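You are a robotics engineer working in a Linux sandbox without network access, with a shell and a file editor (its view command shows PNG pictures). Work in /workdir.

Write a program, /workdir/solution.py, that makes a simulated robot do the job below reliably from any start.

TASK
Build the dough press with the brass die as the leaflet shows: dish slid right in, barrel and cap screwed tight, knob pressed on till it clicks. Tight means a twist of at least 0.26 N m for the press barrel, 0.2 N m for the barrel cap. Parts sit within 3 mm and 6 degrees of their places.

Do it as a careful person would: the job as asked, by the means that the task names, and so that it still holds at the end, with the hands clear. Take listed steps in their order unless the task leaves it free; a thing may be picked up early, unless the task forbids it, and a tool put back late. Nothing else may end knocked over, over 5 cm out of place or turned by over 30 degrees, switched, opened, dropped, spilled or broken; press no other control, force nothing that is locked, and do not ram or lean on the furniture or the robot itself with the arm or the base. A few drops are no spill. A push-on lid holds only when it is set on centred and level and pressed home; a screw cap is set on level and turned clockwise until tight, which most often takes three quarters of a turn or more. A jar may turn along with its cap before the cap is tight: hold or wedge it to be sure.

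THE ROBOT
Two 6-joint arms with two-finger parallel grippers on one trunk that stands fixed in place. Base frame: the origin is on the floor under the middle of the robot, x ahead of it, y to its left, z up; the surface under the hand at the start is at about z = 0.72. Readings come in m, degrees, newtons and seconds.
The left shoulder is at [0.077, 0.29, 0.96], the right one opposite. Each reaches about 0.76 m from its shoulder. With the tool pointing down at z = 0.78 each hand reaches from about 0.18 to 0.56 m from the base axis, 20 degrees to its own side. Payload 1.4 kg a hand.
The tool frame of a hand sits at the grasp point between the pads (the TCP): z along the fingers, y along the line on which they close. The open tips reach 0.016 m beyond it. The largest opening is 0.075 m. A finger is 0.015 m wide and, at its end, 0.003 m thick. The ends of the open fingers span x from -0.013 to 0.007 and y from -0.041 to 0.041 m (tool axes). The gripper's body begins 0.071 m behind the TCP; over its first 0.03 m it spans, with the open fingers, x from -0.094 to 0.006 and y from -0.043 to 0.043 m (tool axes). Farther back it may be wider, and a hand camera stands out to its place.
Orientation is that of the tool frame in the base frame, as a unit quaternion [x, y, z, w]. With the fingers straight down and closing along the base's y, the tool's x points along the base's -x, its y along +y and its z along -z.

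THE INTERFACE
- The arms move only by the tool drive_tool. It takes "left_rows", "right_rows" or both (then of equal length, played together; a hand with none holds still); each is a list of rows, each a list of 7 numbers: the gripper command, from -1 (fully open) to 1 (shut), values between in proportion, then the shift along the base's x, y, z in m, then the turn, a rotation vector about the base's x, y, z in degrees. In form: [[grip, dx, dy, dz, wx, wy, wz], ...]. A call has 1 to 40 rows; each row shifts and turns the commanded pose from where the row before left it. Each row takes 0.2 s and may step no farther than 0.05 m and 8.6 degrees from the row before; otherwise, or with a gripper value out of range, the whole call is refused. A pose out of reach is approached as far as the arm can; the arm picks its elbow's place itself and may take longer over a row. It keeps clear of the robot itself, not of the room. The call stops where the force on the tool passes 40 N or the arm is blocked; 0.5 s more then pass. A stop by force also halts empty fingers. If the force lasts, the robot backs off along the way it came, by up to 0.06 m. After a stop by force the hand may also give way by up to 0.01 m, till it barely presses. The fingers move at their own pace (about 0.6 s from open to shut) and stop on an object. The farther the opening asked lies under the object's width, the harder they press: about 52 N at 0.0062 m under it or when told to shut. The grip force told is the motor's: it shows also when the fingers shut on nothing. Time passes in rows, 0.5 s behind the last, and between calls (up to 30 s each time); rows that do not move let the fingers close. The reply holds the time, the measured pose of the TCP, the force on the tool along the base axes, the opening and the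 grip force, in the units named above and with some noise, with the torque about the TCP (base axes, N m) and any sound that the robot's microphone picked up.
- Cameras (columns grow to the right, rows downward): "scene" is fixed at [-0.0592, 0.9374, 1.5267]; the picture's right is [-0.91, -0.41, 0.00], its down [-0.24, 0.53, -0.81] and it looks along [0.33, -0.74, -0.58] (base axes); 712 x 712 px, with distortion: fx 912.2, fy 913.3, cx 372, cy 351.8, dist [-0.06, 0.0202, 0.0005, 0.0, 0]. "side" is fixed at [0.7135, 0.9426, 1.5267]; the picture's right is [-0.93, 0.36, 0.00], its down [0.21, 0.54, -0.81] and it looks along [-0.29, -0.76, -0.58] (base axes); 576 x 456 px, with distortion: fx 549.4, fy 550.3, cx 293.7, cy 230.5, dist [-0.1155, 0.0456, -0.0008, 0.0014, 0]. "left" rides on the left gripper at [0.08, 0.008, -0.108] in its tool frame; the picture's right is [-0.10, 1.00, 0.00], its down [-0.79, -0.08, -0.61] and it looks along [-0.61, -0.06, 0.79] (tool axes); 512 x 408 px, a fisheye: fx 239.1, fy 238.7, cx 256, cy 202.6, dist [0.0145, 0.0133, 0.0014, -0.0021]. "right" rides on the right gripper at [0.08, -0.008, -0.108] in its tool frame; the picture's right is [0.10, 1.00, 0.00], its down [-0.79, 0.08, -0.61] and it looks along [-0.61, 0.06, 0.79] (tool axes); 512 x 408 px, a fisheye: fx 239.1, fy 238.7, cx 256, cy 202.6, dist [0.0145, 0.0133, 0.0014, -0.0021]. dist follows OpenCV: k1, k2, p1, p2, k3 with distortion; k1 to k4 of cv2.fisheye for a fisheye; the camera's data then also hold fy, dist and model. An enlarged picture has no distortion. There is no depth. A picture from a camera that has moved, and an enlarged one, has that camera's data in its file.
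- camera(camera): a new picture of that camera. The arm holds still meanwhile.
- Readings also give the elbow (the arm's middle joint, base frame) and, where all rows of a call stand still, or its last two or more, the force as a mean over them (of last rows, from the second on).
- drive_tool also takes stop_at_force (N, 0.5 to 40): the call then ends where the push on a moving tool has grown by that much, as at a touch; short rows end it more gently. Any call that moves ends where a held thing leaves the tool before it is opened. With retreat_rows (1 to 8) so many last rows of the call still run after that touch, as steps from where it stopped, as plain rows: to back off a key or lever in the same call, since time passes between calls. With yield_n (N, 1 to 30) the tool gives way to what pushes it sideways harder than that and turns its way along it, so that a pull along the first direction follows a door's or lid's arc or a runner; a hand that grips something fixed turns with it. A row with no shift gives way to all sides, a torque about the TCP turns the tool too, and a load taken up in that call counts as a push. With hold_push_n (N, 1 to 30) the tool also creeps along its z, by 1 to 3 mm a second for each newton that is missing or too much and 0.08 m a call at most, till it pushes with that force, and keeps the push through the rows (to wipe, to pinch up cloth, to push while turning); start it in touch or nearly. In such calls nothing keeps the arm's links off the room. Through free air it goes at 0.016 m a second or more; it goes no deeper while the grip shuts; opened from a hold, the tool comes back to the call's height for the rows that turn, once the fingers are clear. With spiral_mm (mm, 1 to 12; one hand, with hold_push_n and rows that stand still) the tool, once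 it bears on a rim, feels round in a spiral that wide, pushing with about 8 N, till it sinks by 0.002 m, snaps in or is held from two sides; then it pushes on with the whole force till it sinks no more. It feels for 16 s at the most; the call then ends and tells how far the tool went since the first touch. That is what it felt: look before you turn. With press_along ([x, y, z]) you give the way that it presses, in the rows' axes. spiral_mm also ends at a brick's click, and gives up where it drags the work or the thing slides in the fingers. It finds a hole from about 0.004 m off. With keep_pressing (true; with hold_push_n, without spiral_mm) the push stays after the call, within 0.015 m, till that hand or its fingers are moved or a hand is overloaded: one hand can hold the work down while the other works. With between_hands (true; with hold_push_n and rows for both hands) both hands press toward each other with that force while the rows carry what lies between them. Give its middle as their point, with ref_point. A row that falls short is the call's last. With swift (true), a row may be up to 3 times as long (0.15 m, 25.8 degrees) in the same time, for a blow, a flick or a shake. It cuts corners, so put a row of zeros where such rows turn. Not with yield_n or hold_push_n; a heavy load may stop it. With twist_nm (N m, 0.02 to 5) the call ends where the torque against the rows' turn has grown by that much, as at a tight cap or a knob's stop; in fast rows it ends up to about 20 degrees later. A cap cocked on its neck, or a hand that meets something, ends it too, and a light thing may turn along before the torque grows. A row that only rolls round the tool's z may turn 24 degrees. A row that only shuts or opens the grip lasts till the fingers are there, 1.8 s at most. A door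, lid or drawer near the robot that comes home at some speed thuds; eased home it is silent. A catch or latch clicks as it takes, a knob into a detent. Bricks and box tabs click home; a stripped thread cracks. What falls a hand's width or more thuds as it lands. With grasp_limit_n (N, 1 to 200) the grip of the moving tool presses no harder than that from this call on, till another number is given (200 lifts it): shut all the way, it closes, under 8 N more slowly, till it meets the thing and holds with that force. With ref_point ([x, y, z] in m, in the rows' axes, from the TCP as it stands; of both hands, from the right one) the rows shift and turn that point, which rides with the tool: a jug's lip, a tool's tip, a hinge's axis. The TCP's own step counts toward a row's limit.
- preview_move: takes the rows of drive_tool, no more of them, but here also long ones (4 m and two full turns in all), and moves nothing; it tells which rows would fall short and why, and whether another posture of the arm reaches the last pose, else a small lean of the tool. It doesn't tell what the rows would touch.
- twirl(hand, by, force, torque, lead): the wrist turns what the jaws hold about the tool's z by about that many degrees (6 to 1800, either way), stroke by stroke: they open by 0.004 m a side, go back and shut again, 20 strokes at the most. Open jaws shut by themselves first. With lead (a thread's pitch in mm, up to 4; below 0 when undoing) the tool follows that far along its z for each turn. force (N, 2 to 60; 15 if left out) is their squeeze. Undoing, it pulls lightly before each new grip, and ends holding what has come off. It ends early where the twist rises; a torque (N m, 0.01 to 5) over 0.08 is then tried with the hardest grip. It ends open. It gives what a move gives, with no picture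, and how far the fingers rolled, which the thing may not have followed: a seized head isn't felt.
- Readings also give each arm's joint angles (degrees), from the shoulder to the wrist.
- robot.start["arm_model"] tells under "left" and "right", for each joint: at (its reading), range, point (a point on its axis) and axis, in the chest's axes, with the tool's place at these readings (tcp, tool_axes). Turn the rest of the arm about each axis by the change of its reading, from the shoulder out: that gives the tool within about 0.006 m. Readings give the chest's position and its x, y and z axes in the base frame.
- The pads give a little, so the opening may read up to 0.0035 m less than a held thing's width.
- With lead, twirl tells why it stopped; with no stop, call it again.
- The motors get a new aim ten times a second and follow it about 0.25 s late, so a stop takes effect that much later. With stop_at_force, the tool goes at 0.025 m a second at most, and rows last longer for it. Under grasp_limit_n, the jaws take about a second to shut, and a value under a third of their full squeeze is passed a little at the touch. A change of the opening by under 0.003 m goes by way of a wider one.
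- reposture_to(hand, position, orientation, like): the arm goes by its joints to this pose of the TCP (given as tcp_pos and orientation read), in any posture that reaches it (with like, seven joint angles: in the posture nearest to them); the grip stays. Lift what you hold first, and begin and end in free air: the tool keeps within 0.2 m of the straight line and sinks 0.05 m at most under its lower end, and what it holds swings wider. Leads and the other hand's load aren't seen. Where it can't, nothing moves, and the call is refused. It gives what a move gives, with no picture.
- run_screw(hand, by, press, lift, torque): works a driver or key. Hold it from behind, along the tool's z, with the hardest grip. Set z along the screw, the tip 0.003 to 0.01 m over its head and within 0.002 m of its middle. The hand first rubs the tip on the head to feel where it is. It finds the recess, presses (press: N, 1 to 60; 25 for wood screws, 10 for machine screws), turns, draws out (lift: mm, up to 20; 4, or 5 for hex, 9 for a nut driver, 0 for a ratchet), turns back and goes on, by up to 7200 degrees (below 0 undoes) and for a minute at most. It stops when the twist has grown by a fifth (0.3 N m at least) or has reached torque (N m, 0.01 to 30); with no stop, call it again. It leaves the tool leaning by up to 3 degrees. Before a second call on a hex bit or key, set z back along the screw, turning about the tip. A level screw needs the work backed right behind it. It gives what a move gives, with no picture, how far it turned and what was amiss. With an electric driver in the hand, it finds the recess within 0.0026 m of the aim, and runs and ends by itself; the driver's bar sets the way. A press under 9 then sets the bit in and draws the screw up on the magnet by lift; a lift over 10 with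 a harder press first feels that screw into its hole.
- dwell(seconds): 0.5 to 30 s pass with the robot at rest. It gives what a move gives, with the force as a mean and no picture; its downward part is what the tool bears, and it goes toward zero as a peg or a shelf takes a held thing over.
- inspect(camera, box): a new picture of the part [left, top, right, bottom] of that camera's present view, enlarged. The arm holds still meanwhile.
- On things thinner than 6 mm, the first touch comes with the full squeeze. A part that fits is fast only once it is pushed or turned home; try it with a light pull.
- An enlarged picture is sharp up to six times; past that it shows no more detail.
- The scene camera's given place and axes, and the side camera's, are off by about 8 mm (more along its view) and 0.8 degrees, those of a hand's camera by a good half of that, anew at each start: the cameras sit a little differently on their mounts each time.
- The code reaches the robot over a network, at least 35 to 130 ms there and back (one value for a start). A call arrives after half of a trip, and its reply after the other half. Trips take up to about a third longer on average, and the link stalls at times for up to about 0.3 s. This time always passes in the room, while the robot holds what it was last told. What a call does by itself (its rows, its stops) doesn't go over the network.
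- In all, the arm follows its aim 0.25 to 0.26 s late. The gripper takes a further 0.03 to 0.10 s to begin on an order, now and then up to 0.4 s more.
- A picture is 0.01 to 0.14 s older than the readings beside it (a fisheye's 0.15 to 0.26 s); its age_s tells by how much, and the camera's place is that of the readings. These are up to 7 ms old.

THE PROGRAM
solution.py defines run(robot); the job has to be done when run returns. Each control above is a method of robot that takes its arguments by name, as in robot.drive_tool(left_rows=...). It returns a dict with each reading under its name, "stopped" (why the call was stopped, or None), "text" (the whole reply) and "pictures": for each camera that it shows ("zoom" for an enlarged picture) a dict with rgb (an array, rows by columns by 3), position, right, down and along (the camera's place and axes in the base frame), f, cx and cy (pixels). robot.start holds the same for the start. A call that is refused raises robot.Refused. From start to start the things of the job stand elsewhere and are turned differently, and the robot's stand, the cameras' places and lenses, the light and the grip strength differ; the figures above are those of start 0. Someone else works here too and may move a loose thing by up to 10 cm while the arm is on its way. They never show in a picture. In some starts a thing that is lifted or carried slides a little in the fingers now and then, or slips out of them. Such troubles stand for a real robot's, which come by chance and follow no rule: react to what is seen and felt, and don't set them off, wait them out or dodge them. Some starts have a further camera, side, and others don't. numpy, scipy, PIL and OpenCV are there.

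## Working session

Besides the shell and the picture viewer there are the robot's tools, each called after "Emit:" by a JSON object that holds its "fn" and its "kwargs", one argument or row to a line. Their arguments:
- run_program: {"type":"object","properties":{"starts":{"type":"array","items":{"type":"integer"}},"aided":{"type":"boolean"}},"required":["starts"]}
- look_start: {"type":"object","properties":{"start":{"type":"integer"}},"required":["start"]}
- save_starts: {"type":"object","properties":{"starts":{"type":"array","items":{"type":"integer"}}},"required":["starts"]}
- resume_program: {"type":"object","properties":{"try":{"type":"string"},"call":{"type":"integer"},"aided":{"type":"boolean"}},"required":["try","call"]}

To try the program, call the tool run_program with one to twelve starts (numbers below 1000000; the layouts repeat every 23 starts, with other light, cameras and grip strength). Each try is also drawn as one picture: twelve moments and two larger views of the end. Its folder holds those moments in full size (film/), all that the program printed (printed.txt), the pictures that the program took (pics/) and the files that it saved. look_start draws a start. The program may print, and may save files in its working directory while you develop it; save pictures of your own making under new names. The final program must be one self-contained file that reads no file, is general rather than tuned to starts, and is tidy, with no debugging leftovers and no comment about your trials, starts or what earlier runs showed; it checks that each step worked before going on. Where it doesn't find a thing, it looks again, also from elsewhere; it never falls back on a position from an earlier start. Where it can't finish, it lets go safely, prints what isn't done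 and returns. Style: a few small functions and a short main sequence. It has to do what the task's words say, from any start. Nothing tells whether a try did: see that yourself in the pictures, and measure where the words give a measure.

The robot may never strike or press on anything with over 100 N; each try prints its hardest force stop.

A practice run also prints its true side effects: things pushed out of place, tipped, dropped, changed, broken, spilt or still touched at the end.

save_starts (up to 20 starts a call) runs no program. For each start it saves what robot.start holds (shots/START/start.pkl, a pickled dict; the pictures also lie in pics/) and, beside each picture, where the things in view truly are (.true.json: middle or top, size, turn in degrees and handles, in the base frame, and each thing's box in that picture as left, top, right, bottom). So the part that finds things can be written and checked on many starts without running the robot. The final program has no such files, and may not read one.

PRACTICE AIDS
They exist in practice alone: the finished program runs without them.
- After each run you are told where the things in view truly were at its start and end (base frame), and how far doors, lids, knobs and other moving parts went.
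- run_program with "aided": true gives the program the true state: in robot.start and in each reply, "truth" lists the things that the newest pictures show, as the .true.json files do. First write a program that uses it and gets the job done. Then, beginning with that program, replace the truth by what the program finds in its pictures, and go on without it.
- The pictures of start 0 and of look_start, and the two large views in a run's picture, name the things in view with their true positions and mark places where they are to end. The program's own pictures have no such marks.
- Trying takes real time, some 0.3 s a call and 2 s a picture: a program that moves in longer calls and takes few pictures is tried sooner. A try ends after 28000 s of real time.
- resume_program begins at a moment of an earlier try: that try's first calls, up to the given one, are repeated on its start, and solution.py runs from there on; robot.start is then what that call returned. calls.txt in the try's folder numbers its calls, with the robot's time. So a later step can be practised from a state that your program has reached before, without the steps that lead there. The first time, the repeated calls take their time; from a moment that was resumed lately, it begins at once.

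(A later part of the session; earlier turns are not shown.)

```bash
cd /workdir; cat src/4_arm.py; cat src/2_parts.py
```

```text
# ---------------------------------------------------------------- the arms

OPEN = 0.075
STILL = np.zeros(6)
STEP = 4    # millimetres at a time, when feeling the way
# An arm's errors: six joint offsets, the camera's shift and turn on its mount, the shoulder's sag.
USUAL_ERRORS = np.r_[np.zeros(12), 0.045]
ERROR_SPREAD = np.r_[0.02, [0.04] * 5, 0.003, 0.003, 0.006, [0.007] * 3, 0.04]


class Arm:
    """One arm. Its poses are true ones; the readings' errors are dealt with in here."""

    def __init__(self, robot, side):
        self.robot, self.side, self.state = robot, side, robot.start
        self.base = np.array([0.06, 0.3 if side == 'left' else -0.3, 0.96])
        self.errors, self.calibrated = USUAL_ERRORS, False
        self.lens = robot.start['pictures'][side]
        self.mount = inv(self.read()) @ camera_pose(self.lens)
        self.wood = wood_colour(self.lens['rgb'])
        self.opening = OPEN
        self.load, self.hold = None, None   # the held thing's name, and its pose in the tool frame
        self.strain = np.zeros(3)           # what the hand has fallen short of its commands by
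        self.heard = ''                     # the sounds since it last gripped
        self.way_out = []                   # the poses that would take it back out of the press

    def sense(self, name):
        return np.array(self.state[f'{self.side}_{name}'])

    def read(self):
        return frame(self.sense('tcp_pos'), Rotation.from_quat(self.sense('orientation')).as_matrix())

    def posture(self, read):
        """The joints' places and axes for a tool reading, and the slack (in m) to the arm's limits."""
        x, y, z, point = read[:3].T
        wrist = point - 0.1666 * z - 0.0435 * x
        out = unit((wrist - self.base) * [1, 1, 0])
        level = np.array([-out[1], out[0], 0])
        link = unit(z - (z @ level) * level)
        hinge = np.cross(level, link)
        shoulder, forearm_end = self.base + 0.02 * out, wrist - 0.074 * link
        span = forearm_end - shoulder
        stretch = norm(span)
        bend = np.arccos(np.clip((stretch ** 2 + 0.264 ** 2 - 0.2522 ** 2) / (0.528 * stretch), -1, 1))
        rise = np.arctan2(span @ out, span[2]) - bend
        elbow = shoulder + 0.264 * (np.sin(rise) * out + np.cos(rise) * UP)
        forearm = np.arctan2((forearm_end - elbow) @ out, (forearm_end - elbow)[2])
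        pitch = np.degrees(np.pi - np.arctan2(link @ out, -link[2]) - forearm) - 13.8
        roll = np.degrees(np.arctan2(y @ hinge, x @ hinge))
        slack = min(0.512 - stretch, stretch - 0.14, 2 * MM * min(86 - abs(pitch), 114 - abs(roll)))
        return [self.base, shoulder, elbow, forearm_end, wrist, wrist], [UP, level, level, level, hinge, z], slack

    def actual(self, read, errors):
        points, axes, _ = self.posture(read)
        angles = errors[:6].copy()
        angles[1] += errors[12] * (norm((points[4] - self.base)[:2]) - 0.4)
        for point, axis, angle in reversed(list(zip(points, axes, angles))):
            read = swung(read, point, turn(axis * angle))
        return read

    def reading(self, pose, rounds=4):
        """What the arm reads when the tool truly is at the pose."""
        read = pose
        for _ in range(rounds):
            read = nudged(read, offset(pose, self.actual(read, self.errors)))
        return read

    def pose(self):
        return self.actual(self.read(), self.errors)

    def held(self):
        return self.pose() @ self.hold

    def slack(self, pose):
        return self.posture(self.reading(pose, 1))[2]

    def eye(self, errors):
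        return self.mount @ frame(errors[6:9], turn(errors[9:12]))

    def bearing(self, pose):
        return heading(pose[:3, 3] - self.base)

    def yaw(self, pose):
        """The heading in which the hand faces, within half a turn of its bearing from the shoulder."""
        return self.bearing(pose) + heading(spin(-self.bearing(pose)) @ -pose[:3, 0])

    def balls(self):
        """The hand and what it holds, also where that would hang had it slid down."""
        if not self.load:
            return hand_balls(self.opening)
        thing, points = THINGS[self.load], THINGS[self.load].skin
        slid = points[points[:, 2] < 3 * MM] - UP * (thing.top - thing.tip) * MM
        return np.vstack([hand_balls(self.opening), as_balls(self.hold, np.vstack([points, slid]))])

    def sliding(self, scale):
        """The doubt about the held part's pose: it may slide down and swing between the pads, but little else."""
        axes, lever = self.pose()[:3, :3].T, self.held()[:3, 3] - apply(self.pose(), PINCH)
        shifts = np.array([1.5 * np.cross(axes[1], UP), 0.7 * axes[1], 4 * scale * UP]) * MM
        turns = axes * np.radians(np.c_[[1, 4 * scale, 1]])
        return np.block([[shifts, 0 * shifts], [np.cross(turns, lever), turns]]).T

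    def call(self, control, **arguments):
        try:
            return getattr(self.robot, control)(**arguments)
        except self.robot.Refused as refusal:
            raise Trouble(f'{control} was refused ({refusal})') from refusal

    def drive(self, steps, **options):
        """Plays steps (shift, turn) of the readings; tells why it stopped, if it did."""
        grip = 1 if self.load else 1 - 2 * self.opening / OPEN
        rows = [[float(value) for value in (grip, *step[:3], *np.degrees(step[3:]))] for step in steps]
        for first in range(0, len(rows), 40):
            self.state = self.call('drive_tool', **{f'{self.side}_rows': rows[first:first + 40]}, **options)
            self.heard += self.state['text'].partition('heard')[2]
            if self.state['stopped']:
                break
        return self.state['stopped']

    def follow(self, poses, **options):
        """Plays the steps from each of the poses to the next."""
        aims = [self.reading(pose) for pose in poses]
        stopped = self.drive([offset(aim, last) for last, aim in zip(aims, aims[1:])] + [STILL] * 2, **options)
        self.strain = (self.strain + poses[-1][:3, 3] - self.pose()[:3, 3]) * (not stopped)
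        return stopped

    def move(self, *path, pace=0.008):
        return self.follow(along([self.pose(), *path], pace))

    def shift(self, shift):
        return self.move(shifted(self.pose(), shift))

    def ease(self):
        """Gives way till the hand barely presses on anything."""
        for _ in range(5):
            if norm(self.sense('contact_force')) > 5:
                self.shift(0.9 * MM * beyond(self.sense('contact_force'), 1))

    def settle(self, goal, within=0.7, tries=7):
        """Takes up what the soft joints fall short by, without forcing; with a load, it is the load's place that counts."""
        hold, loose = self.hold if self.load else frame(), self.strain
        for _ in range(tries):
            miss = offset(goal @ hold, self.pose() @ hold)
            miss[3:] *= np.degrees(norm(miss[3:])) > 1.2
            if norm(miss[:3]) < within * MM and not miss[3:].any():
                return
            step = 0.7 * miss
            step[:3] -= beyond(self.strain - loose + step[:3], 0.016)
            self.move(nudged(self.pose() @ hold, step) @ inv(hold))
        self.ease()

    def feel(self, end, way=-UP, firmness=3):
        """Takes the held part along a line in short steps, till so many of them get it no farther or it snaps home.
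        Then eases off, and tells how many millimetres the part is short of the line's end."""
        short, strains, loose = [], [self.strain], self.strain
        while len(short) <= firmness or short[-1 - firmness] - short[-1] > firmness / 2 and short[-1] > -10:
            aside = 0.7 * beyond(across(end - self.held()[:3, 3], way), 0.2 * MM)
            aside -= beyond(across(self.strain - loose, way) + aside, 0.01)
            if self.shift(STEP * MM * way + aside):
                raise Trouble(f'the {self.side} hand has met something')
            short.append((end - self.held()[:3, 3]) @ way / MM)
            strains.append(self.strain)
            strained = (self.strain - loose) @ way > (firmness + 2.5) * STEP * MM
            if strained or -self.sense('contact_force') @ way > 5 * firmness or 'snap' in self.heard:
                break
        pushed = way * max((self.strain - strains[-1 - firmness:][0]) @ way - 0.002, 0)
        self.shift(-pushed - beyond(across(self.strain - loose, way), 0.004))
        self.ease()
        self.check_grip()
        return short[-1]

    def spread(self, opening):
        self.opening, self.load = min(opening, OPEN), None
        self.drive([STILL] * 2)

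    def grip(self, name, hold):
        self.load, self.hold, self.way_out, self.heard = name, hold, [], ''
        self.drive([STILL] * 3, grasp_limit_n=THINGS[name].squeeze)
        self.opening = float(self.sense('finger_gap'))
        self.check_grip()

    def check_grip(self):
        name, gap = self.load, self.sense('finger_gap') / MM
        if not max(THINGS[name].width - 4, 1.2) < gap < THINGS[name].width + 1.5:
            self.let_go()
            raise Trouble(f'the {name} is not between the fingers')

    def let_go(self):
        """Opens the fingers and draws them back till they are over the part."""
        thing = THINGS[self.load]
        self.spread(max(self.sense('finger_gap'), thing.width * MM) + 0.014)
        self.move(drawn_back(self.pose(), max(thing.top - thing.tip + 30, 50) * MM))

    def look(self, points=None, margin=0.015, fingers=False):
        """The whole picture, or an enlarged one of the given points; the hand itself is left out."""
        pose = self.pose() @ self.eye(self.errors)
        if points is None:
            picture = self.call('camera', camera=self.side)['pictures'][self.side]
        else:
            rays = apply(inv(pose), points)
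            pixels, size = project(self.lens, rays), np.array(self.lens['rgb'].shape[1::-1])
            half = np.ptp(pixels, axis=0).max() / 2 + margin * self.lens['f'] / norm(rays, axis=1).min()
            half = np.clip(half, 42, size[1] / 2)
            middle = np.clip((pixels.min(0) + pixels.max(0)) / 2, half, size - half)
            box = [int(value) for value in (*(middle - half), *(middle + half))]
            picture = self.call('inspect', camera=self.side, box=box)['pictures']['zoom']
        view = View(picture, pose, self.wood)
        for hull in () if fingers else hand_hulls(float(self.sense('finger_gap'))):
            view.cover(apply(self.pose(), hull))
        return view

# ---------------------------------------------------------------- the things

@dataclass
class Thing:
    solids: list            # its bulk
    edges: list             # (points, colour): outlines that show more of the colour inside than outside
    patches: list = ()      # (points, colour): what it shows from afar
    yaws: range = range(1)  # the turns in which it looks different
    width: float = 0        # between the pads
    tip: float = 0          # height of the fingertips when it is gripped
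    squeeze: float = 50
    rim: float = 0          # height over the table at which it meets the press,
    rest: float = 0         # at which it lies loose on it,
    seat: float = 0         # and at which it ends
    play: float = 2.5       # how far over its rest it may be let go
    lying: float = 0        # its tilt when it has toppled

    @property
    def colour(self):
        return self.patches[0][1] if self.patches else 'wood'

    @cached_property
    def skin(self):
        return np.vstack([surface(part) for part in self.solids])

    @property
    def top(self):
        return max(part[2] + part[5] for part in self.solids) / MM


def patch(colour, *profile):
    return lathe(*profile, count=16), colour


PLATE, PAN = (46, 66), (24.3, 50)
THINGS = {
    'stand': Thing(
        [solid(14, 0, 12, PLATE, y=-5), solid(3, 12, 20, (0, 52), 41.5, -16), solid(3, 12, 20, (0, 52), -41.5, -16),
         solid(3, 12, 73, (18.5, 8), y=56), solid(3, 62, 73, (18.5, 25), y=25), solid(33.8, 62, 74.5), solid(25, 75, 84)],
        [(lathe((11.5, 0), (14, 2.5), (14, 9.5), (13.3, 11.3), (11.5, 12), size=PLATE, y=-5), 'red'),
         (lathe((3, 10), (3, 72.3), size=(18.5, 8.1), y=56.3), 'red'),
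         (lathe((33.1, 62.1), (34.1, 63.1), (34.1, 73.4)), 'red'),
         (lathe((25.15, 75.8), (25.15, 83.9), (24.2, 85)), '-red'), (lathe((24.2, 85)), 'any')],
        [patch('red', (50, 12)), patch('red', (30, 75)), patch('-red', (22, 84)), patch('-red', (112, 12))],
        range(0, 360, 15)),
    'dish': Thing(
        [solid(12.8, 3.5, 16, PAN), solid(9, 0.5, 16, PAN)],
        [(lathe((10.5, 0), (11.6, 0.6), (13.1, 3.5), (12.9, 15.8), (12, 16.6), size=PAN), '-red'),
         (lathe((12.8, 16), size=PAN), 'light')],
        [patch('grey', (12, 17), (32, 17)), patch('wood', (72, 14)), patch('wood', (80, 14))],
        range(0, 180, 15), width=2.5, tip=10.5, rim=20, rest=12, seat=12, play=4),
    'die': Thing(
        [solid(20, 0, 11)],
        [(lathe((20.05, 1), (20.05, 11), (19.07, 12)), 'brass'), (lathe((19.07, 12)), 'any'), (lathe((11, 12)), 'any')],
        [patch('brass', (15, 12)), patch('-brass', (27, 8)), patch('wood', (33, 4))],
        width=40, tip=5, squeeze=25, rim=85, rest=82, seat=82, play=1.1),
    'gasket': Thing(
        [solid(25, 0, 4)], [(lathe((25, 0), (25, 4)), 'blue'), (lathe((21.65, 4)), 'any')],
        [patch('blue', (23, 3)), patch('-blue', (13, 3)), patch('-blue', (32, 3))],
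        width=50, tip=-0.5, squeeze=20, rim=94, rest=85, seat=85, play=5.5),
    'barrel': Thing(
        [solid(29, 0, 15), solid(23.6, 0, 107.5)],
        [(lathe((29, 15)), 'light'), (lathe((23.65, 19)), '-light'), (lathe((29, 0.3), (29, 15)), 'any'),
         (lathe((23.65, 19), (23.65, 107), (23, 108)), 'any'), (lathe((21.7, 108)), '-light'), (lathe((23, 108)), 'any')],
        [patch('grey', (26, 17)), patch('grey', (10, 108), (21, 108)), patch('wood', (35, 0)), patch('wood', (44, 0))],
        width=47.3, tip=45, rim=94, rest=82, seat=76, lying=93),
    'plunger': Thing(
        [solid(19.8, 0, 13), solid(6, 0, 125), solid(4, 0, 135)],
        [(lathe((19.3, 0), (19.95, 0.5), (19.95, 12.2), (18.65, 14.2)), 'grey'), (lathe((18.65, 14.2)), 'any'),
         (lathe((6, 14), (6, 125)), 'any'), (lathe((4, 125), (4, 134), (3, 135)), 'any')],
        [patch('grey', (15, 12)), patch('-dark', (15, 12)), patch('wood', (28, 6)), patch('wood', (36, 6))],
        width=12, tip=98, rim=184, rest=94, seat=94, play=5, lying=97),
    'cap': Thing(
        [solid(27.5, 0, 15), solid(22, 0, 16.4)],
        [(lathe((27.68, 0), (27.6, 15.15), (27.3, 15.35), (22, 16.7)), 'red'), (lathe((27.6, 15.15)), 'any'),
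         (lathe((6.72, 16.9)), 'any')],
        [patch('red', (13, 17), (23, 15)), patch('wood', (36, 8))],
        width=55, tip=3, rim=229, rest=180, seat=173.5),
    'knob': Thing(
        [solid(19.5, 0, 19), solid(14, 0, 22.5)],
        [(lathe((19.5, 19.1)), 'any'), (lathe((17, 0.8), (19.9, 4), (20.9, 11.5), (19.5, 19.1), (12.1, 24)), 'dark')],
        [patch('dark', (8, 22), (16, 16)), patch('wood', (30, 12)), patch('wood', (38, 10))],
        width=42, tip=2.5, rim=229, rest=219, seat=219, play=4),
    'noodle die': Thing(
        [solid(20, 0, 11)], [(lathe((20, 1), (20, 11), (19, 12)), 'dark'), (lathe((19, 12)), 'grey')],
        [patch('dark', (7, 12), (16, 12)), patch('wood', (28, 8)), patch('wood', (36, 6))]),
    'rest': Thing([solid(1, 0, 12, (16, 30))], []),
}
PARTS = ('dish', 'die', 'gasket', 'barrel', 'plunger', 'cap', 'knob')
SCREWED = ('barrel', 'cap')
RAILED = -18.3 * MM     # where the dish's middle ends, along the stand
ROBOT = [solid(1, 0, 890, (300, 455), x=-155), solid(55, 890, 1200, x=60, y=300), solid(55, 890, 1200, x=60, y=-300)]
PAD = np.array([6.3, 0, 16]) * MM   # the pads' lowest corner in the tool frame,
PINCH = np.array([0, 0, 13]) * MM   # and where they bear on a part


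def fingertips(opening):
    tip = np.array([[-4.65, 0, 16], [6.3, 0, 16], [6.3, 2.35, 17.2], [6.3, 3.05, 16.5],
                    [-22.9, 0, -6], [6.35, 0, -6], [6.35, 7, -6]]) * MM
    return Thing([], [((tip + [0, opening / 2, 0]) * [1, side, 1], 'dark') for side in (-1, 1)])


def hand_balls(opening):
    """The gripper and its camera as balls (x, y, z, radius) in the tool frame."""
    balls = [(x, side * (opening / MM / 2 + radius), z, radius)
             for z, back, radius in ((14.5, -5, 1.5), (10, -9, 2), (4, -14, 2.7), (-6, -23, 3.5), (-18, -33, 6),
                                     (-32, -43, 8), (-47, -56, 10), (-64, -94, 12))
             for x in np.linspace(back + radius, 6.3 - radius, 4) for side in (-1, 1)]
    balls += [(x, y, -88, 18) for x in (-76, -44, -12) for y in (-28, 0, 28)]
    balls += [(-43, 0, z, 38) for z in (-125, -165, -205)]
    balls += [(87, 0, -117, 26), (52, 0, -130, 12), (20, 0, -140, 12)]
    return np.array(balls) * MM


def hand_hulls(opening):
    """The corners of each finger and of the gripper's body, which hide things from the camera."""
    finger = np.array([(x, y, z) for z, back, thick in ((17.5, -5, 3), (-6, -23, 7), (-64, -94, 30))
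                       for x in (back, 6.5) for y in (0, thick)]) * MM + [0, opening / 2, 0]
    return finger, finger * [1, -1, 1], np.array(list(product((-94, 8), (-62, 62), (-66, -100)))) * MM


def appearances(name, stray):
    """The poses over the origin in which a thing may rest, each with the patches that it then shows."""
    thing, other = THINGS[name], '-' + THINGS[name].colour
    lenient = stray and thing.colour != 'grey'
    yield frame(), [thing.patches[0], patch(other, (75, 10))] if lenient else thing.patches
    if name == 'gasket':    # from afar its thin ring may be only a little bluer than what it lies on
        yield frame(), [patch('bluer', (23, 3))] * 2 + [patch('-bluer', (13, 3)), patch('-bluer', (33, 3))]
    if stray and thing.lying:
        line = np.linspace(0.005, thing.top * MM - 0.015, 12)[:, None] * UP
        side = (0.012 - 1.2 * distance(line + [0, 0.1, 0], frame(), thing.solids) + 0.12)[:, None] * [0, 1, 0]
        pose = frame(rotation=turn([0, np.radians(thing.lying), 0])) @ frame(-line.mean(0))
        pose[2, 3] -= apply(pose, thing.skin)[:, 2].min()
        patches = [(line, thing.colour), (line[:1] + 0.4 * np.array([side[0], -side[0]]), thing.colour),
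                   (line + side, other), (line - side, other)]
        for yaw in range(0, 360, 10):
            yield frame(rotation=spin(yaw)) @ pose, patches


def seat(name):
    """Where a part ends, in the stand's frame."""
    return np.array([0, RAILED * (name == 'dish'), THINGS[name].seat * MM])
```

```bash
cd /workdir; cat src/1_geometry.py; cat src/3_vision.py; cat dev/one.py; cat dev/full.py; cat dev/flip.py; cat dev/tr.sh
```

```text
"""Builds the dough press: dish, brass die, gasket, barrel, plunger, cap and knob, in that order.

The arms' readings are a few degrees off, so each arm is first calibrated by looking at the stand
and at its own fingertips. Every part is then measured in the hand camera before it is gripped, while
it is held over its place, and after it has been let go. Poses are 4 x 4 matrices in metres; shapes
are written in millimetres, with z counted from a thing's underside.
"""
from contextlib import suppress
from dataclasses import dataclass
from functools import cached_property
from itertools import islice, product

import cv2
import numpy as np
from numpy.lib.stride_tricks import sliding_window_view
from numpy.linalg import inv, norm
from scipy.ndimage import gaussian_filter1d
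from scipy.optimize import least_squares
from scipy.spatial.transform import Rotation

MM = 0.001
TABLE = 0.72
UP = np.array([0.0, 0.0, 1.0])


class Trouble(Exception):
    """A step did not work."""


# ---------------------------------------------------------------- geometry

def turn(vector):
    return Rotation.from_rotvec(vector).as_matrix()


def spin(degrees):
    return turn(UP * np.radians(degrees))


def frame(position=(0, 0, 0), rotation=np.eye(3)):
    pose = np.eye(4)
    pose[:3, :3], pose[:3, 3] = rotation, position
    return pose


def apply(pose, points):
    return points @ pose[:3, :3].T + pose[:3, 3]


def shifted(pose, shift):
    return frame(pose[:3, 3] + shift, pose[:3, :3])


def nudged(pose, step):
    """The pose shifted by step[:3] and turned about its own origin by step[3:]."""
    return frame(pose[:3, 3] + step[:3], turn(step[3:]) @ pose[:3, :3])


def offset(pose, base):
    """The step that nudges base to pose."""
    return np.r_[pose[:3, 3] - base[:3, 3], Rotation.from_matrix(pose[:3, :3] @ base[:3, :3].T).as_rotvec()]


def swung(pose, point, rotation):
    return frame(point - rotation @ point, rotation) @ pose


def tilt(pose):
    return np.degrees(np.arccos(np.clip(pose[2, 2], -1, 1)))


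def righted(rotation):
    """The nearest rotation whose z points up."""
    return Rotation.align_vectors([UP], [rotation[:, 2]])[0].as_matrix() @ rotation


def heading(vector):
    return np.degrees(np.arctan2(vector[1], vector[0]))


def unit(vector):
    return vector / norm(vector)


def across(vector, way):
    return vector - way * (vector @ way)


def beyond(vector, length):
    """The part of a vector that exceeds the length."""
    return vector * max(1 - length / max(norm(vector), 1e-9), 0)


def ramp(value, low, high):
    return np.clip((value - low) / (high - low), 0, 1)


def tool(yaw, lean):
    """Fingers pointing down, leaned forward towards the heading yaw, closing on a level line."""
    return spin(yaw) @ turn([0, -np.radians(lean), 0]) @ np.diag([-1.0, 1.0, -1.0])


def drawn_back(pose, length):
    """The tool pose moved back, half way between along the fingers and straight up."""
    return shifted(pose, unit(UP - pose[:3, 2]) * length)


def along(path, pace, turning=6):
    """Poses along the path, at most pace metres and turning degrees apart."""
    poses = path[:1]
    for start, goal in zip(path, path[1:]):
        step = offset(goal, start)
        count = int(np.ceil(max(norm(step[:3]) / pace, np.degrees(norm(step[3:])) / turning) - 1e-6))
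        poses += [nudged(start, step * (k + 1) / count) for k in range(count)]
    return poses


def lathe(*profile, size=(0, 0), y=0, count=72):
    """Points on level circles (radius, z); size stretches them into rounded rectangles."""
    angles = (np.arange(count) + 0.5) * 2 * np.pi / count
    ring = np.c_[np.cos(angles), np.sin(angles), np.zeros(count)]
    return np.vstack([ring * r + np.sign(ring) * [*size, 0] + [0, y, z] for r, z in profile]) * MM


def solid(radius, bottom, top, size=(0, 0), x=0, y=0):
    """An upright cylinder, or with size an upright box with rounded corners."""
    return np.array([x, y, (bottom + top) / 2, *size, (top - bottom) / 2, radius]) * MM


def surface(part):
    """Evenly spaced points round a solid's foot, waist and top."""
    ring = lathe((part[6] / MM, 0), size=part[3:5] / MM)
    run = np.cumsum(norm(ring - np.roll(ring, 1, 0), axis=1))
    ring = np.transpose([np.interp(np.arange(48) * run[-1] / 48, run, values, period=run[-1]) for values in ring.T])
    return np.vstack([ring + part[:3] + UP * k * part[5] for k in (-1, 0, 1)])


def as_balls(pose, points):
    return np.pad(apply(pose, points), ((0, 0), (0, 1)))


def distance(points, pose, solids):
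    """How far each point lies outside the solids, which stand at pose."""
    solids = np.array(solids)
    out = abs(apply(inv(pose), points)[..., None, :] - solids[:, :3]) - solids[:, 3:6]
    side, end = norm(out[..., :2].clip(0), axis=-1) - solids[:, 6], out[..., 2]
    return (np.hypot(side.clip(0), end.clip(0)) + np.maximum(side, end).clip(None, 0)).min(-1)


# ---------------------------------------------------------------- seeing

BLUR = 0.18 * MM    # how exactly the shapes are known
SCATTER = np.random.default_rng(0).normal(size=(360, 6))


def doubt(level, upward, degrees, yaw=None):
    """How far a guessed pose may be off, from millimetres and degrees: each column is one likely step."""
    return np.diag([level * MM, level * MM, upward * MM, *np.radians([degrees, degrees, yaw or degrees])])


def wood_colour(rgb):
    pixels = rgb.reshape(-1, 3).astype(np.float32)
    warm, yellow = -np.diff(np.log(pixels + 4)).T
    return np.median(pixels[(warm > 0.05) & (warm < 0.45) & (yellow > 0.28) & (yellow < 0.9) & (pixels[:, 0] > 70)], 0)


def sample(image, pixels):
    return cv2.remap(image, pixels.astype(np.float32), None, cv2.INTER_LINEAR,
                     borderMode=cv2.BORDER_CONSTANT, borderValue=(np.nan,) * 3)


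def project(lens, rays):
    """Pixels of points given in the camera's frame."""
    if lens.get('model') == 'fisheye':
        radius = np.hypot(rays[..., 0], rays[..., 1]) + 1e-9
        angle = np.arctan2(radius, rays[..., 2])
        gain = angle * np.polyval([*lens['dist'][::-1], 1], angle ** 2) / radius
    else:
        gain = 1 / np.maximum(rays[..., 2], 1e-3)
    return rays[..., :2] * gain[..., None] * [lens['f'], lens.get('fy', lens['f'])] + [lens['cx'], lens['cy']]


def camera_pose(picture):
    axes = np.c_[picture['right'], picture['down'], picture['along']]
    return frame(picture['position'], Rotation.from_matrix(axes).as_matrix())


class View:
    """A picture, its camera's pose, and maps of the parts' colours judged against the table's wood."""

    def __init__(self, picture, pose, wood):
        self.lens, self.pose = picture, pose
        self.rgb = picture['rgb'].astype(np.float32)
        self.clear = np.ones(self.rgb.shape[:2], np.float32)
        self.screens = []   # (pose, solids) that may stand in front of what is fitted
        self.edges = {}
        smooth = np.log(cv2.GaussianBlur(self.rgb, (0, 0), 0.7) + 4)
        red, green, blue = np.moveaxis(smooth - np.log(wood + 4), -1, 0)
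        warm, yellow, light = red - green, green - blue, smooth.max(2) - np.log(wood[0])
        self.maps = {
            'red': ramp(warm, 0.2, 0.45) * ramp(yellow, 0.35, 0.1),
            'grey': ramp(yellow, -0.12, -0.35) * ramp(warm, 0.1, -0.08),
            'blue': ramp(warm + yellow, -1.0, -1.4),
            'bluer': ramp(cv2.morphologyEx(-warm - yellow, cv2.MORPH_TOPHAT, np.ones((7, 7))), 0.12, 0.35),
            'brass': ramp(yellow - warm, 0.12, 0.4),
            'dark': ramp(light, -0.55, -1.0),
            'wood': ramp(abs(warm), 0.25, 0.12) * ramp(abs(yellow), 0.3, 0.15) * ramp(light, -1.2, -0.7),
            'light': blue,
            'any': np.zeros_like(light),
        }

    def colour(self, name):
        return 1 - self.maps[name[1:]] if name[0] == '-' else self.maps[name]

    def project(self, points):
        return project(self.lens, (points - self.pose[:3, 3]) @ self.pose[:3, :3])

    def scale(self, point):
        """Pixels to the metre at the point."""
        return self.lens['f'] / max((point - self.pose[:3, 3]) @ self.pose[:3, 2], 0.05)

    def cover(self, points):
        """Leaves out what lies behind the hull of these points."""
        hull = cv2.convexHull(self.project(points).clip(-3000, 3000).astype(np.int32))
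        cv2.fillConvexPoly(self.clear, hull, 0)

    def cover_thing(self, thing, pose):
        for part in thing.solids:
            self.cover(apply(pose, surface(part)))

    def shows(self, groups, colour):
        """How much of the colour each group of points shows; hidden points pass a little for background."""
        hidden = 0.25 if colour == 'wood' or colour[0] == '-' else 0
        image = np.pad(np.where(self.clear > 0, self.colour(colour), hidden), 1, constant_values=hidden)
        pixels = (self.project(groups) + 1.5).astype(int).clip(0, np.array(image.shape[::-1]) - 1)
        return image[pixels[..., 1], pixels[..., 0]].mean(-1)

    def sees(self, points, screens):
        """Which of the points are in the picture and not hidden."""
        seen = sample(self.clear, self.project(points)[None])[0] > 0.5
        steps = np.linspace(0.1, 0.8, 24)[:, None, None] ** 2
        for screen in screens:
            seen[seen] = distance(points[seen] * (1 - steps) + self.pose[:3, 3] * steps, *screen).min(0) > -0.4 * MM
        return seen

    def has_colour(self, thing, pose):
        points = apply(pose, thing.skin * [0.93, 0.93, 1])
        points = points[self.sees(points, self.screens)]
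        return len(points) > 0 and self.shows(points, thing.colour) > 0.25

    def outline(self, points, pose, solids, spacing=4):
        """What is visible of the points' outline: spots on it, their pixels, and the outward normals."""
        pixels = self.project(apply(pose, points))
        hull = cv2.convexHull(pixels.astype(np.float32), returnPoints=False)[:, 0]
        hull = np.r_[hull, hull[0]]
        sides = np.diff(pixels[hull], axis=0)
        lengths = norm(sides, axis=1)
        run = np.r_[0, np.cumsum(lengths)]
        marks = np.arange(0, run[-1], max(spacing, run[-1] / 300))
        side = np.searchsorted(run, marks, side='right') - 1
        share = ((marks - run[side]) / lengths[side])[:, None]
        spots = points[hull[side]] * (1 - share) + points[hull[side + 1]] * share
        pixels, normals = self.project(apply(pose, spots)), sides[side, ::-1] * [1, -1] / lengths[side, None]
        seen = self.sees(apply(pose, spots), [(pose, solids), *self.screens] if solids else ())
        return spots[seen], pixels[seen], normals[seen]

    def find_edges(self, colour, pixels, normals, reach):
        """The best edge of the colour within reach along each normal, and how distinct it is."""
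        steps = np.arange(-reach - 4, reach + 4.1, 0.5)
        line = pixels[:, None] + steps[:, None] * normals[:, None]
        slope = np.nan_to_num(norm(gaussian_filter1d(sample(self.rgb, line), 1.5, axis=1, order=1), axis=2))
        score = slope / (slope + 8) * (1 - 0.5 * (steps / reach) ** 2) * (abs(steps) <= reach)
        fall = -gaussian_filter1d(sample(self.colour(colour), line), 3, axis=1, order=1, truncate=2.6)
        score *= np.nan_to_num(7.5 * fall).clip(0.5, 1)
        rows, best = np.arange(len(score)), score.argmax(1).clip(4, len(steps) - 5)
        strength = score[rows, best]
        best += slope[rows[:, None], best[:, None] + np.arange(-3, 4)].argmax(1) - 3
        before, peak, after = (slope[rows, best + k] for k in (-1, 0, 1))
        fine = np.clip((before - after) / np.minimum(before - 2 * peak + after, -1e-9), -2, 2) / 4
        return pixels + (steps[best] + fine)[:, None] * normals, strength

    def outlines(self, thing, pose, spacing=4):
        outlines = [(colour, *self.outline(points, pose, thing.solids, spacing)) for points, colour in thing.edges]
        return [outline for outline in outlines if len(outline[1])]

    def edge_maps(self, cell):
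        """For eight directions, how much each cell of the picture stands out as an edge."""
        if cell not in self.edges:
            down, right = np.gradient(cv2.GaussianBlur(self.rgb, (0, 0), 0.9), axis=(0, 1))
            maps = []
            for angle in np.arange(8, dtype=np.float32) * np.pi / 8:
                cos, sin = np.cos(angle), np.sin(angle)
                slope = (norm(right * cos + down * sin, axis=2) - 1.5 * norm(down * cos - right * sin, axis=2)).clip(0)
                edge = cv2.dilate(slope / (slope + 4), np.ones((cell | 1,) * 2))[::cell, ::cell]
                maps.append(np.pad(cv2.GaussianBlur(edge, (0, 0), 0.6) - cv2.GaussianBlur(edge, (0, 0), 3), 40))
            self.edges[cell] = np.array(maps)
        return self.edges[cell]

    def hunches(self, thing, guess, doubt, count):
        """Trial poses round the guess, each shifted across the picture to where it meets most edges."""
        outlines = self.outlines(thing, guess, 8)
        if not outlines:
            return
        spots, normals = (np.vstack([outline[k] for outline in outlines]) for k in (1, 3))
        directions = np.round(np.arctan2(normals[:, 1], normals[:, 0]) * 8 / np.pi).astype(int) % 8
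        scale = self.scale(apply(guess, spots.mean(0)))
        cell = int(np.clip(norm(doubt[:3], axis=1).max() * scale / 6, 2, 5))
        windows = sliding_window_view(self.edge_maps(cell), (41, 41), axis=(1, 2))
        shifts = np.array(list(product(range(-20, 21), repeat=2))) @ self.pose[:3, 1::-1].T * cell / scale
        strains = shifts @ inv(doubt)[:, :3].T
        for trial in SCATTER[:count]:
            pose = nudged(guess, doubt @ trial)
            x, y = (self.project(apply(pose, spots)) / cell + 20.5).astype(int).T
            scores = windows[directions, y.clip(0, windows.shape[1] - 1), x.clip(0, windows.shape[2] - 1)].mean(0).ravel()
            scores -= 0.001 * ((trial + strains) ** 2).sum(1)
            yield scores.max(), shifted(pose, shifts[scores.argmax()]), guess

    def refine(self, thing, pose, guess, doubt):
        """Draws the outlines on to the nearest edges; returns a score, the pose and the share of them on an edge."""
        prior, blur = inv(doubt @ doubt.T), max(BLUR * self.scale(guess[:3, 3]), 1)
        for band in np.array([7, 5, 3, 3]) * blur:
            found = [(spots, normals, *self.find_edges(colour, pixels, normals, band))
                     for colour, spots, pixels, normals in self.outlines(thing, pose)]
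            if not found:
                return -1, guess, 0
            spots, normals, marks, strength = map(np.concatenate, zip(*found))
            trust, scale = np.where(strength > 0.06, np.minimum(strength / 0.25, 1), 0), max(band / 8, 0.4)

            def misses(trial):
                return ((self.project(apply(trial, spots)) - marks) * normals).sum(1)

            for slack in (3, 1, 1, 1):
                miss = misses(pose)
                slopes = np.array([misses(nudged(pose, 1e-5 * axis)) - miss for axis in np.eye(6)]) / 1e-5
                weighted = slopes * trust / (1 + (miss / scale / slack) ** 2) / (4 * scale) ** 2
                pose = nudged(pose, -np.linalg.solve(weighted @ slopes.T + prior,
                                                     weighted @ miss + prior @ offset(pose, guess)))
        share = np.sum((abs(misses(pose)) < blur) * ramp(trust, 0, 0.45)) / max(len(spots), 60)
        share *= not thing.patches or self.has_colour(thing, pose)
        return share - 0.004 * offset(pose, guess) @ prior @ offset(pose, guess), pose, share

    def fit(self, thing, doubt, *guesses):
        """The pose near one of the guesses that suits the picture best, and the share of its outlines that is seen."""
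        count = max(len(SCATTER) // len(guesses), 50)
        hunches = [hunch for guess in guesses for hunch in self.hunches(thing, guess, doubt, count)]
        best = sorted(hunches, key=lambda hunch: -hunch[0])[:6]
        starts = [(guesses[0], guesses[0])] + [(pose, guess) for _, pose, guess in best]
        return max((self.refine(thing, *start, doubt) for start in starts), key=lambda fit: fit[0])[1:]


# one.py out cols size RUNPREFIX k:i:j ...  draws single fits
exec(open('/workdir/dev/load.py').read())
ims=[];lab=[];C={}
for a in sys.argv[5:]:
    k,i,j=a.split(':'); R=C.get(k) or load_rec(f'{sys.argv[4]}_start{k}'); C[k]=R; r=R[int(i)]; f=r['fits'][int(j)]
    v=view_of(r); v.clear=np.unpackbits(f['clear'])[:v.clear.size].reshape(v.clear.shape).astype(np.float32); v.screens=f.get('screens',[])
    ims.append(draw(v,THINGS.get(f['name']) or Thing(*f['thing']),f['out'][0])); lab.append(f"{a} {f['name']} {f['out'][1]:.2f}")
mont(ims,sys.argv[1],int(sys.argv[2]),int(sys.argv[3]),lab)
_wrap('roll_over'); _wrap('plan_upturned')
@guarded
def run(robot): _run(robot)
_wrap('roll_over'); _wrap('plan_upturned')
def fasten(bench,name): say_truth('cap'); raise SystemError('end of test')
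@guarded
def run(robot):
    bench=restore(robot,'/workdir/runs/027_start209/state_plunger.pkl'); bench.unsure.add('cap'); bench.upturned=False
    try: attempt(bench,build_up_to,'cap')
    except SystemError: pass
#!/bin/bash
for d in /workdir/runs/$1_start*; do echo -n "${d##*start}: "; grep -E "TROUBLE|Traceback|== set_down|== plan_toppled|SLID|MOVED|left the tool" $d/log.txt | sed 's/^\(#[0-9]*\).*stopped in row \([0-9]*\).*left the tool.*/\1 SLIPOUT row \2/; s/TROUBLE the /T:/; s/is not between the fingers/notbetween/; s/is not where it was/gone/; s/== //; s/  */ /g; s/^ //; s/\[ /[/g; s/\. / /g; s/, /,/g' | uniq -c | sed 's/^ *1 //; s/^ *//' | tr '\n' ';' | cut -c1-${2:-600}; echo; done
```

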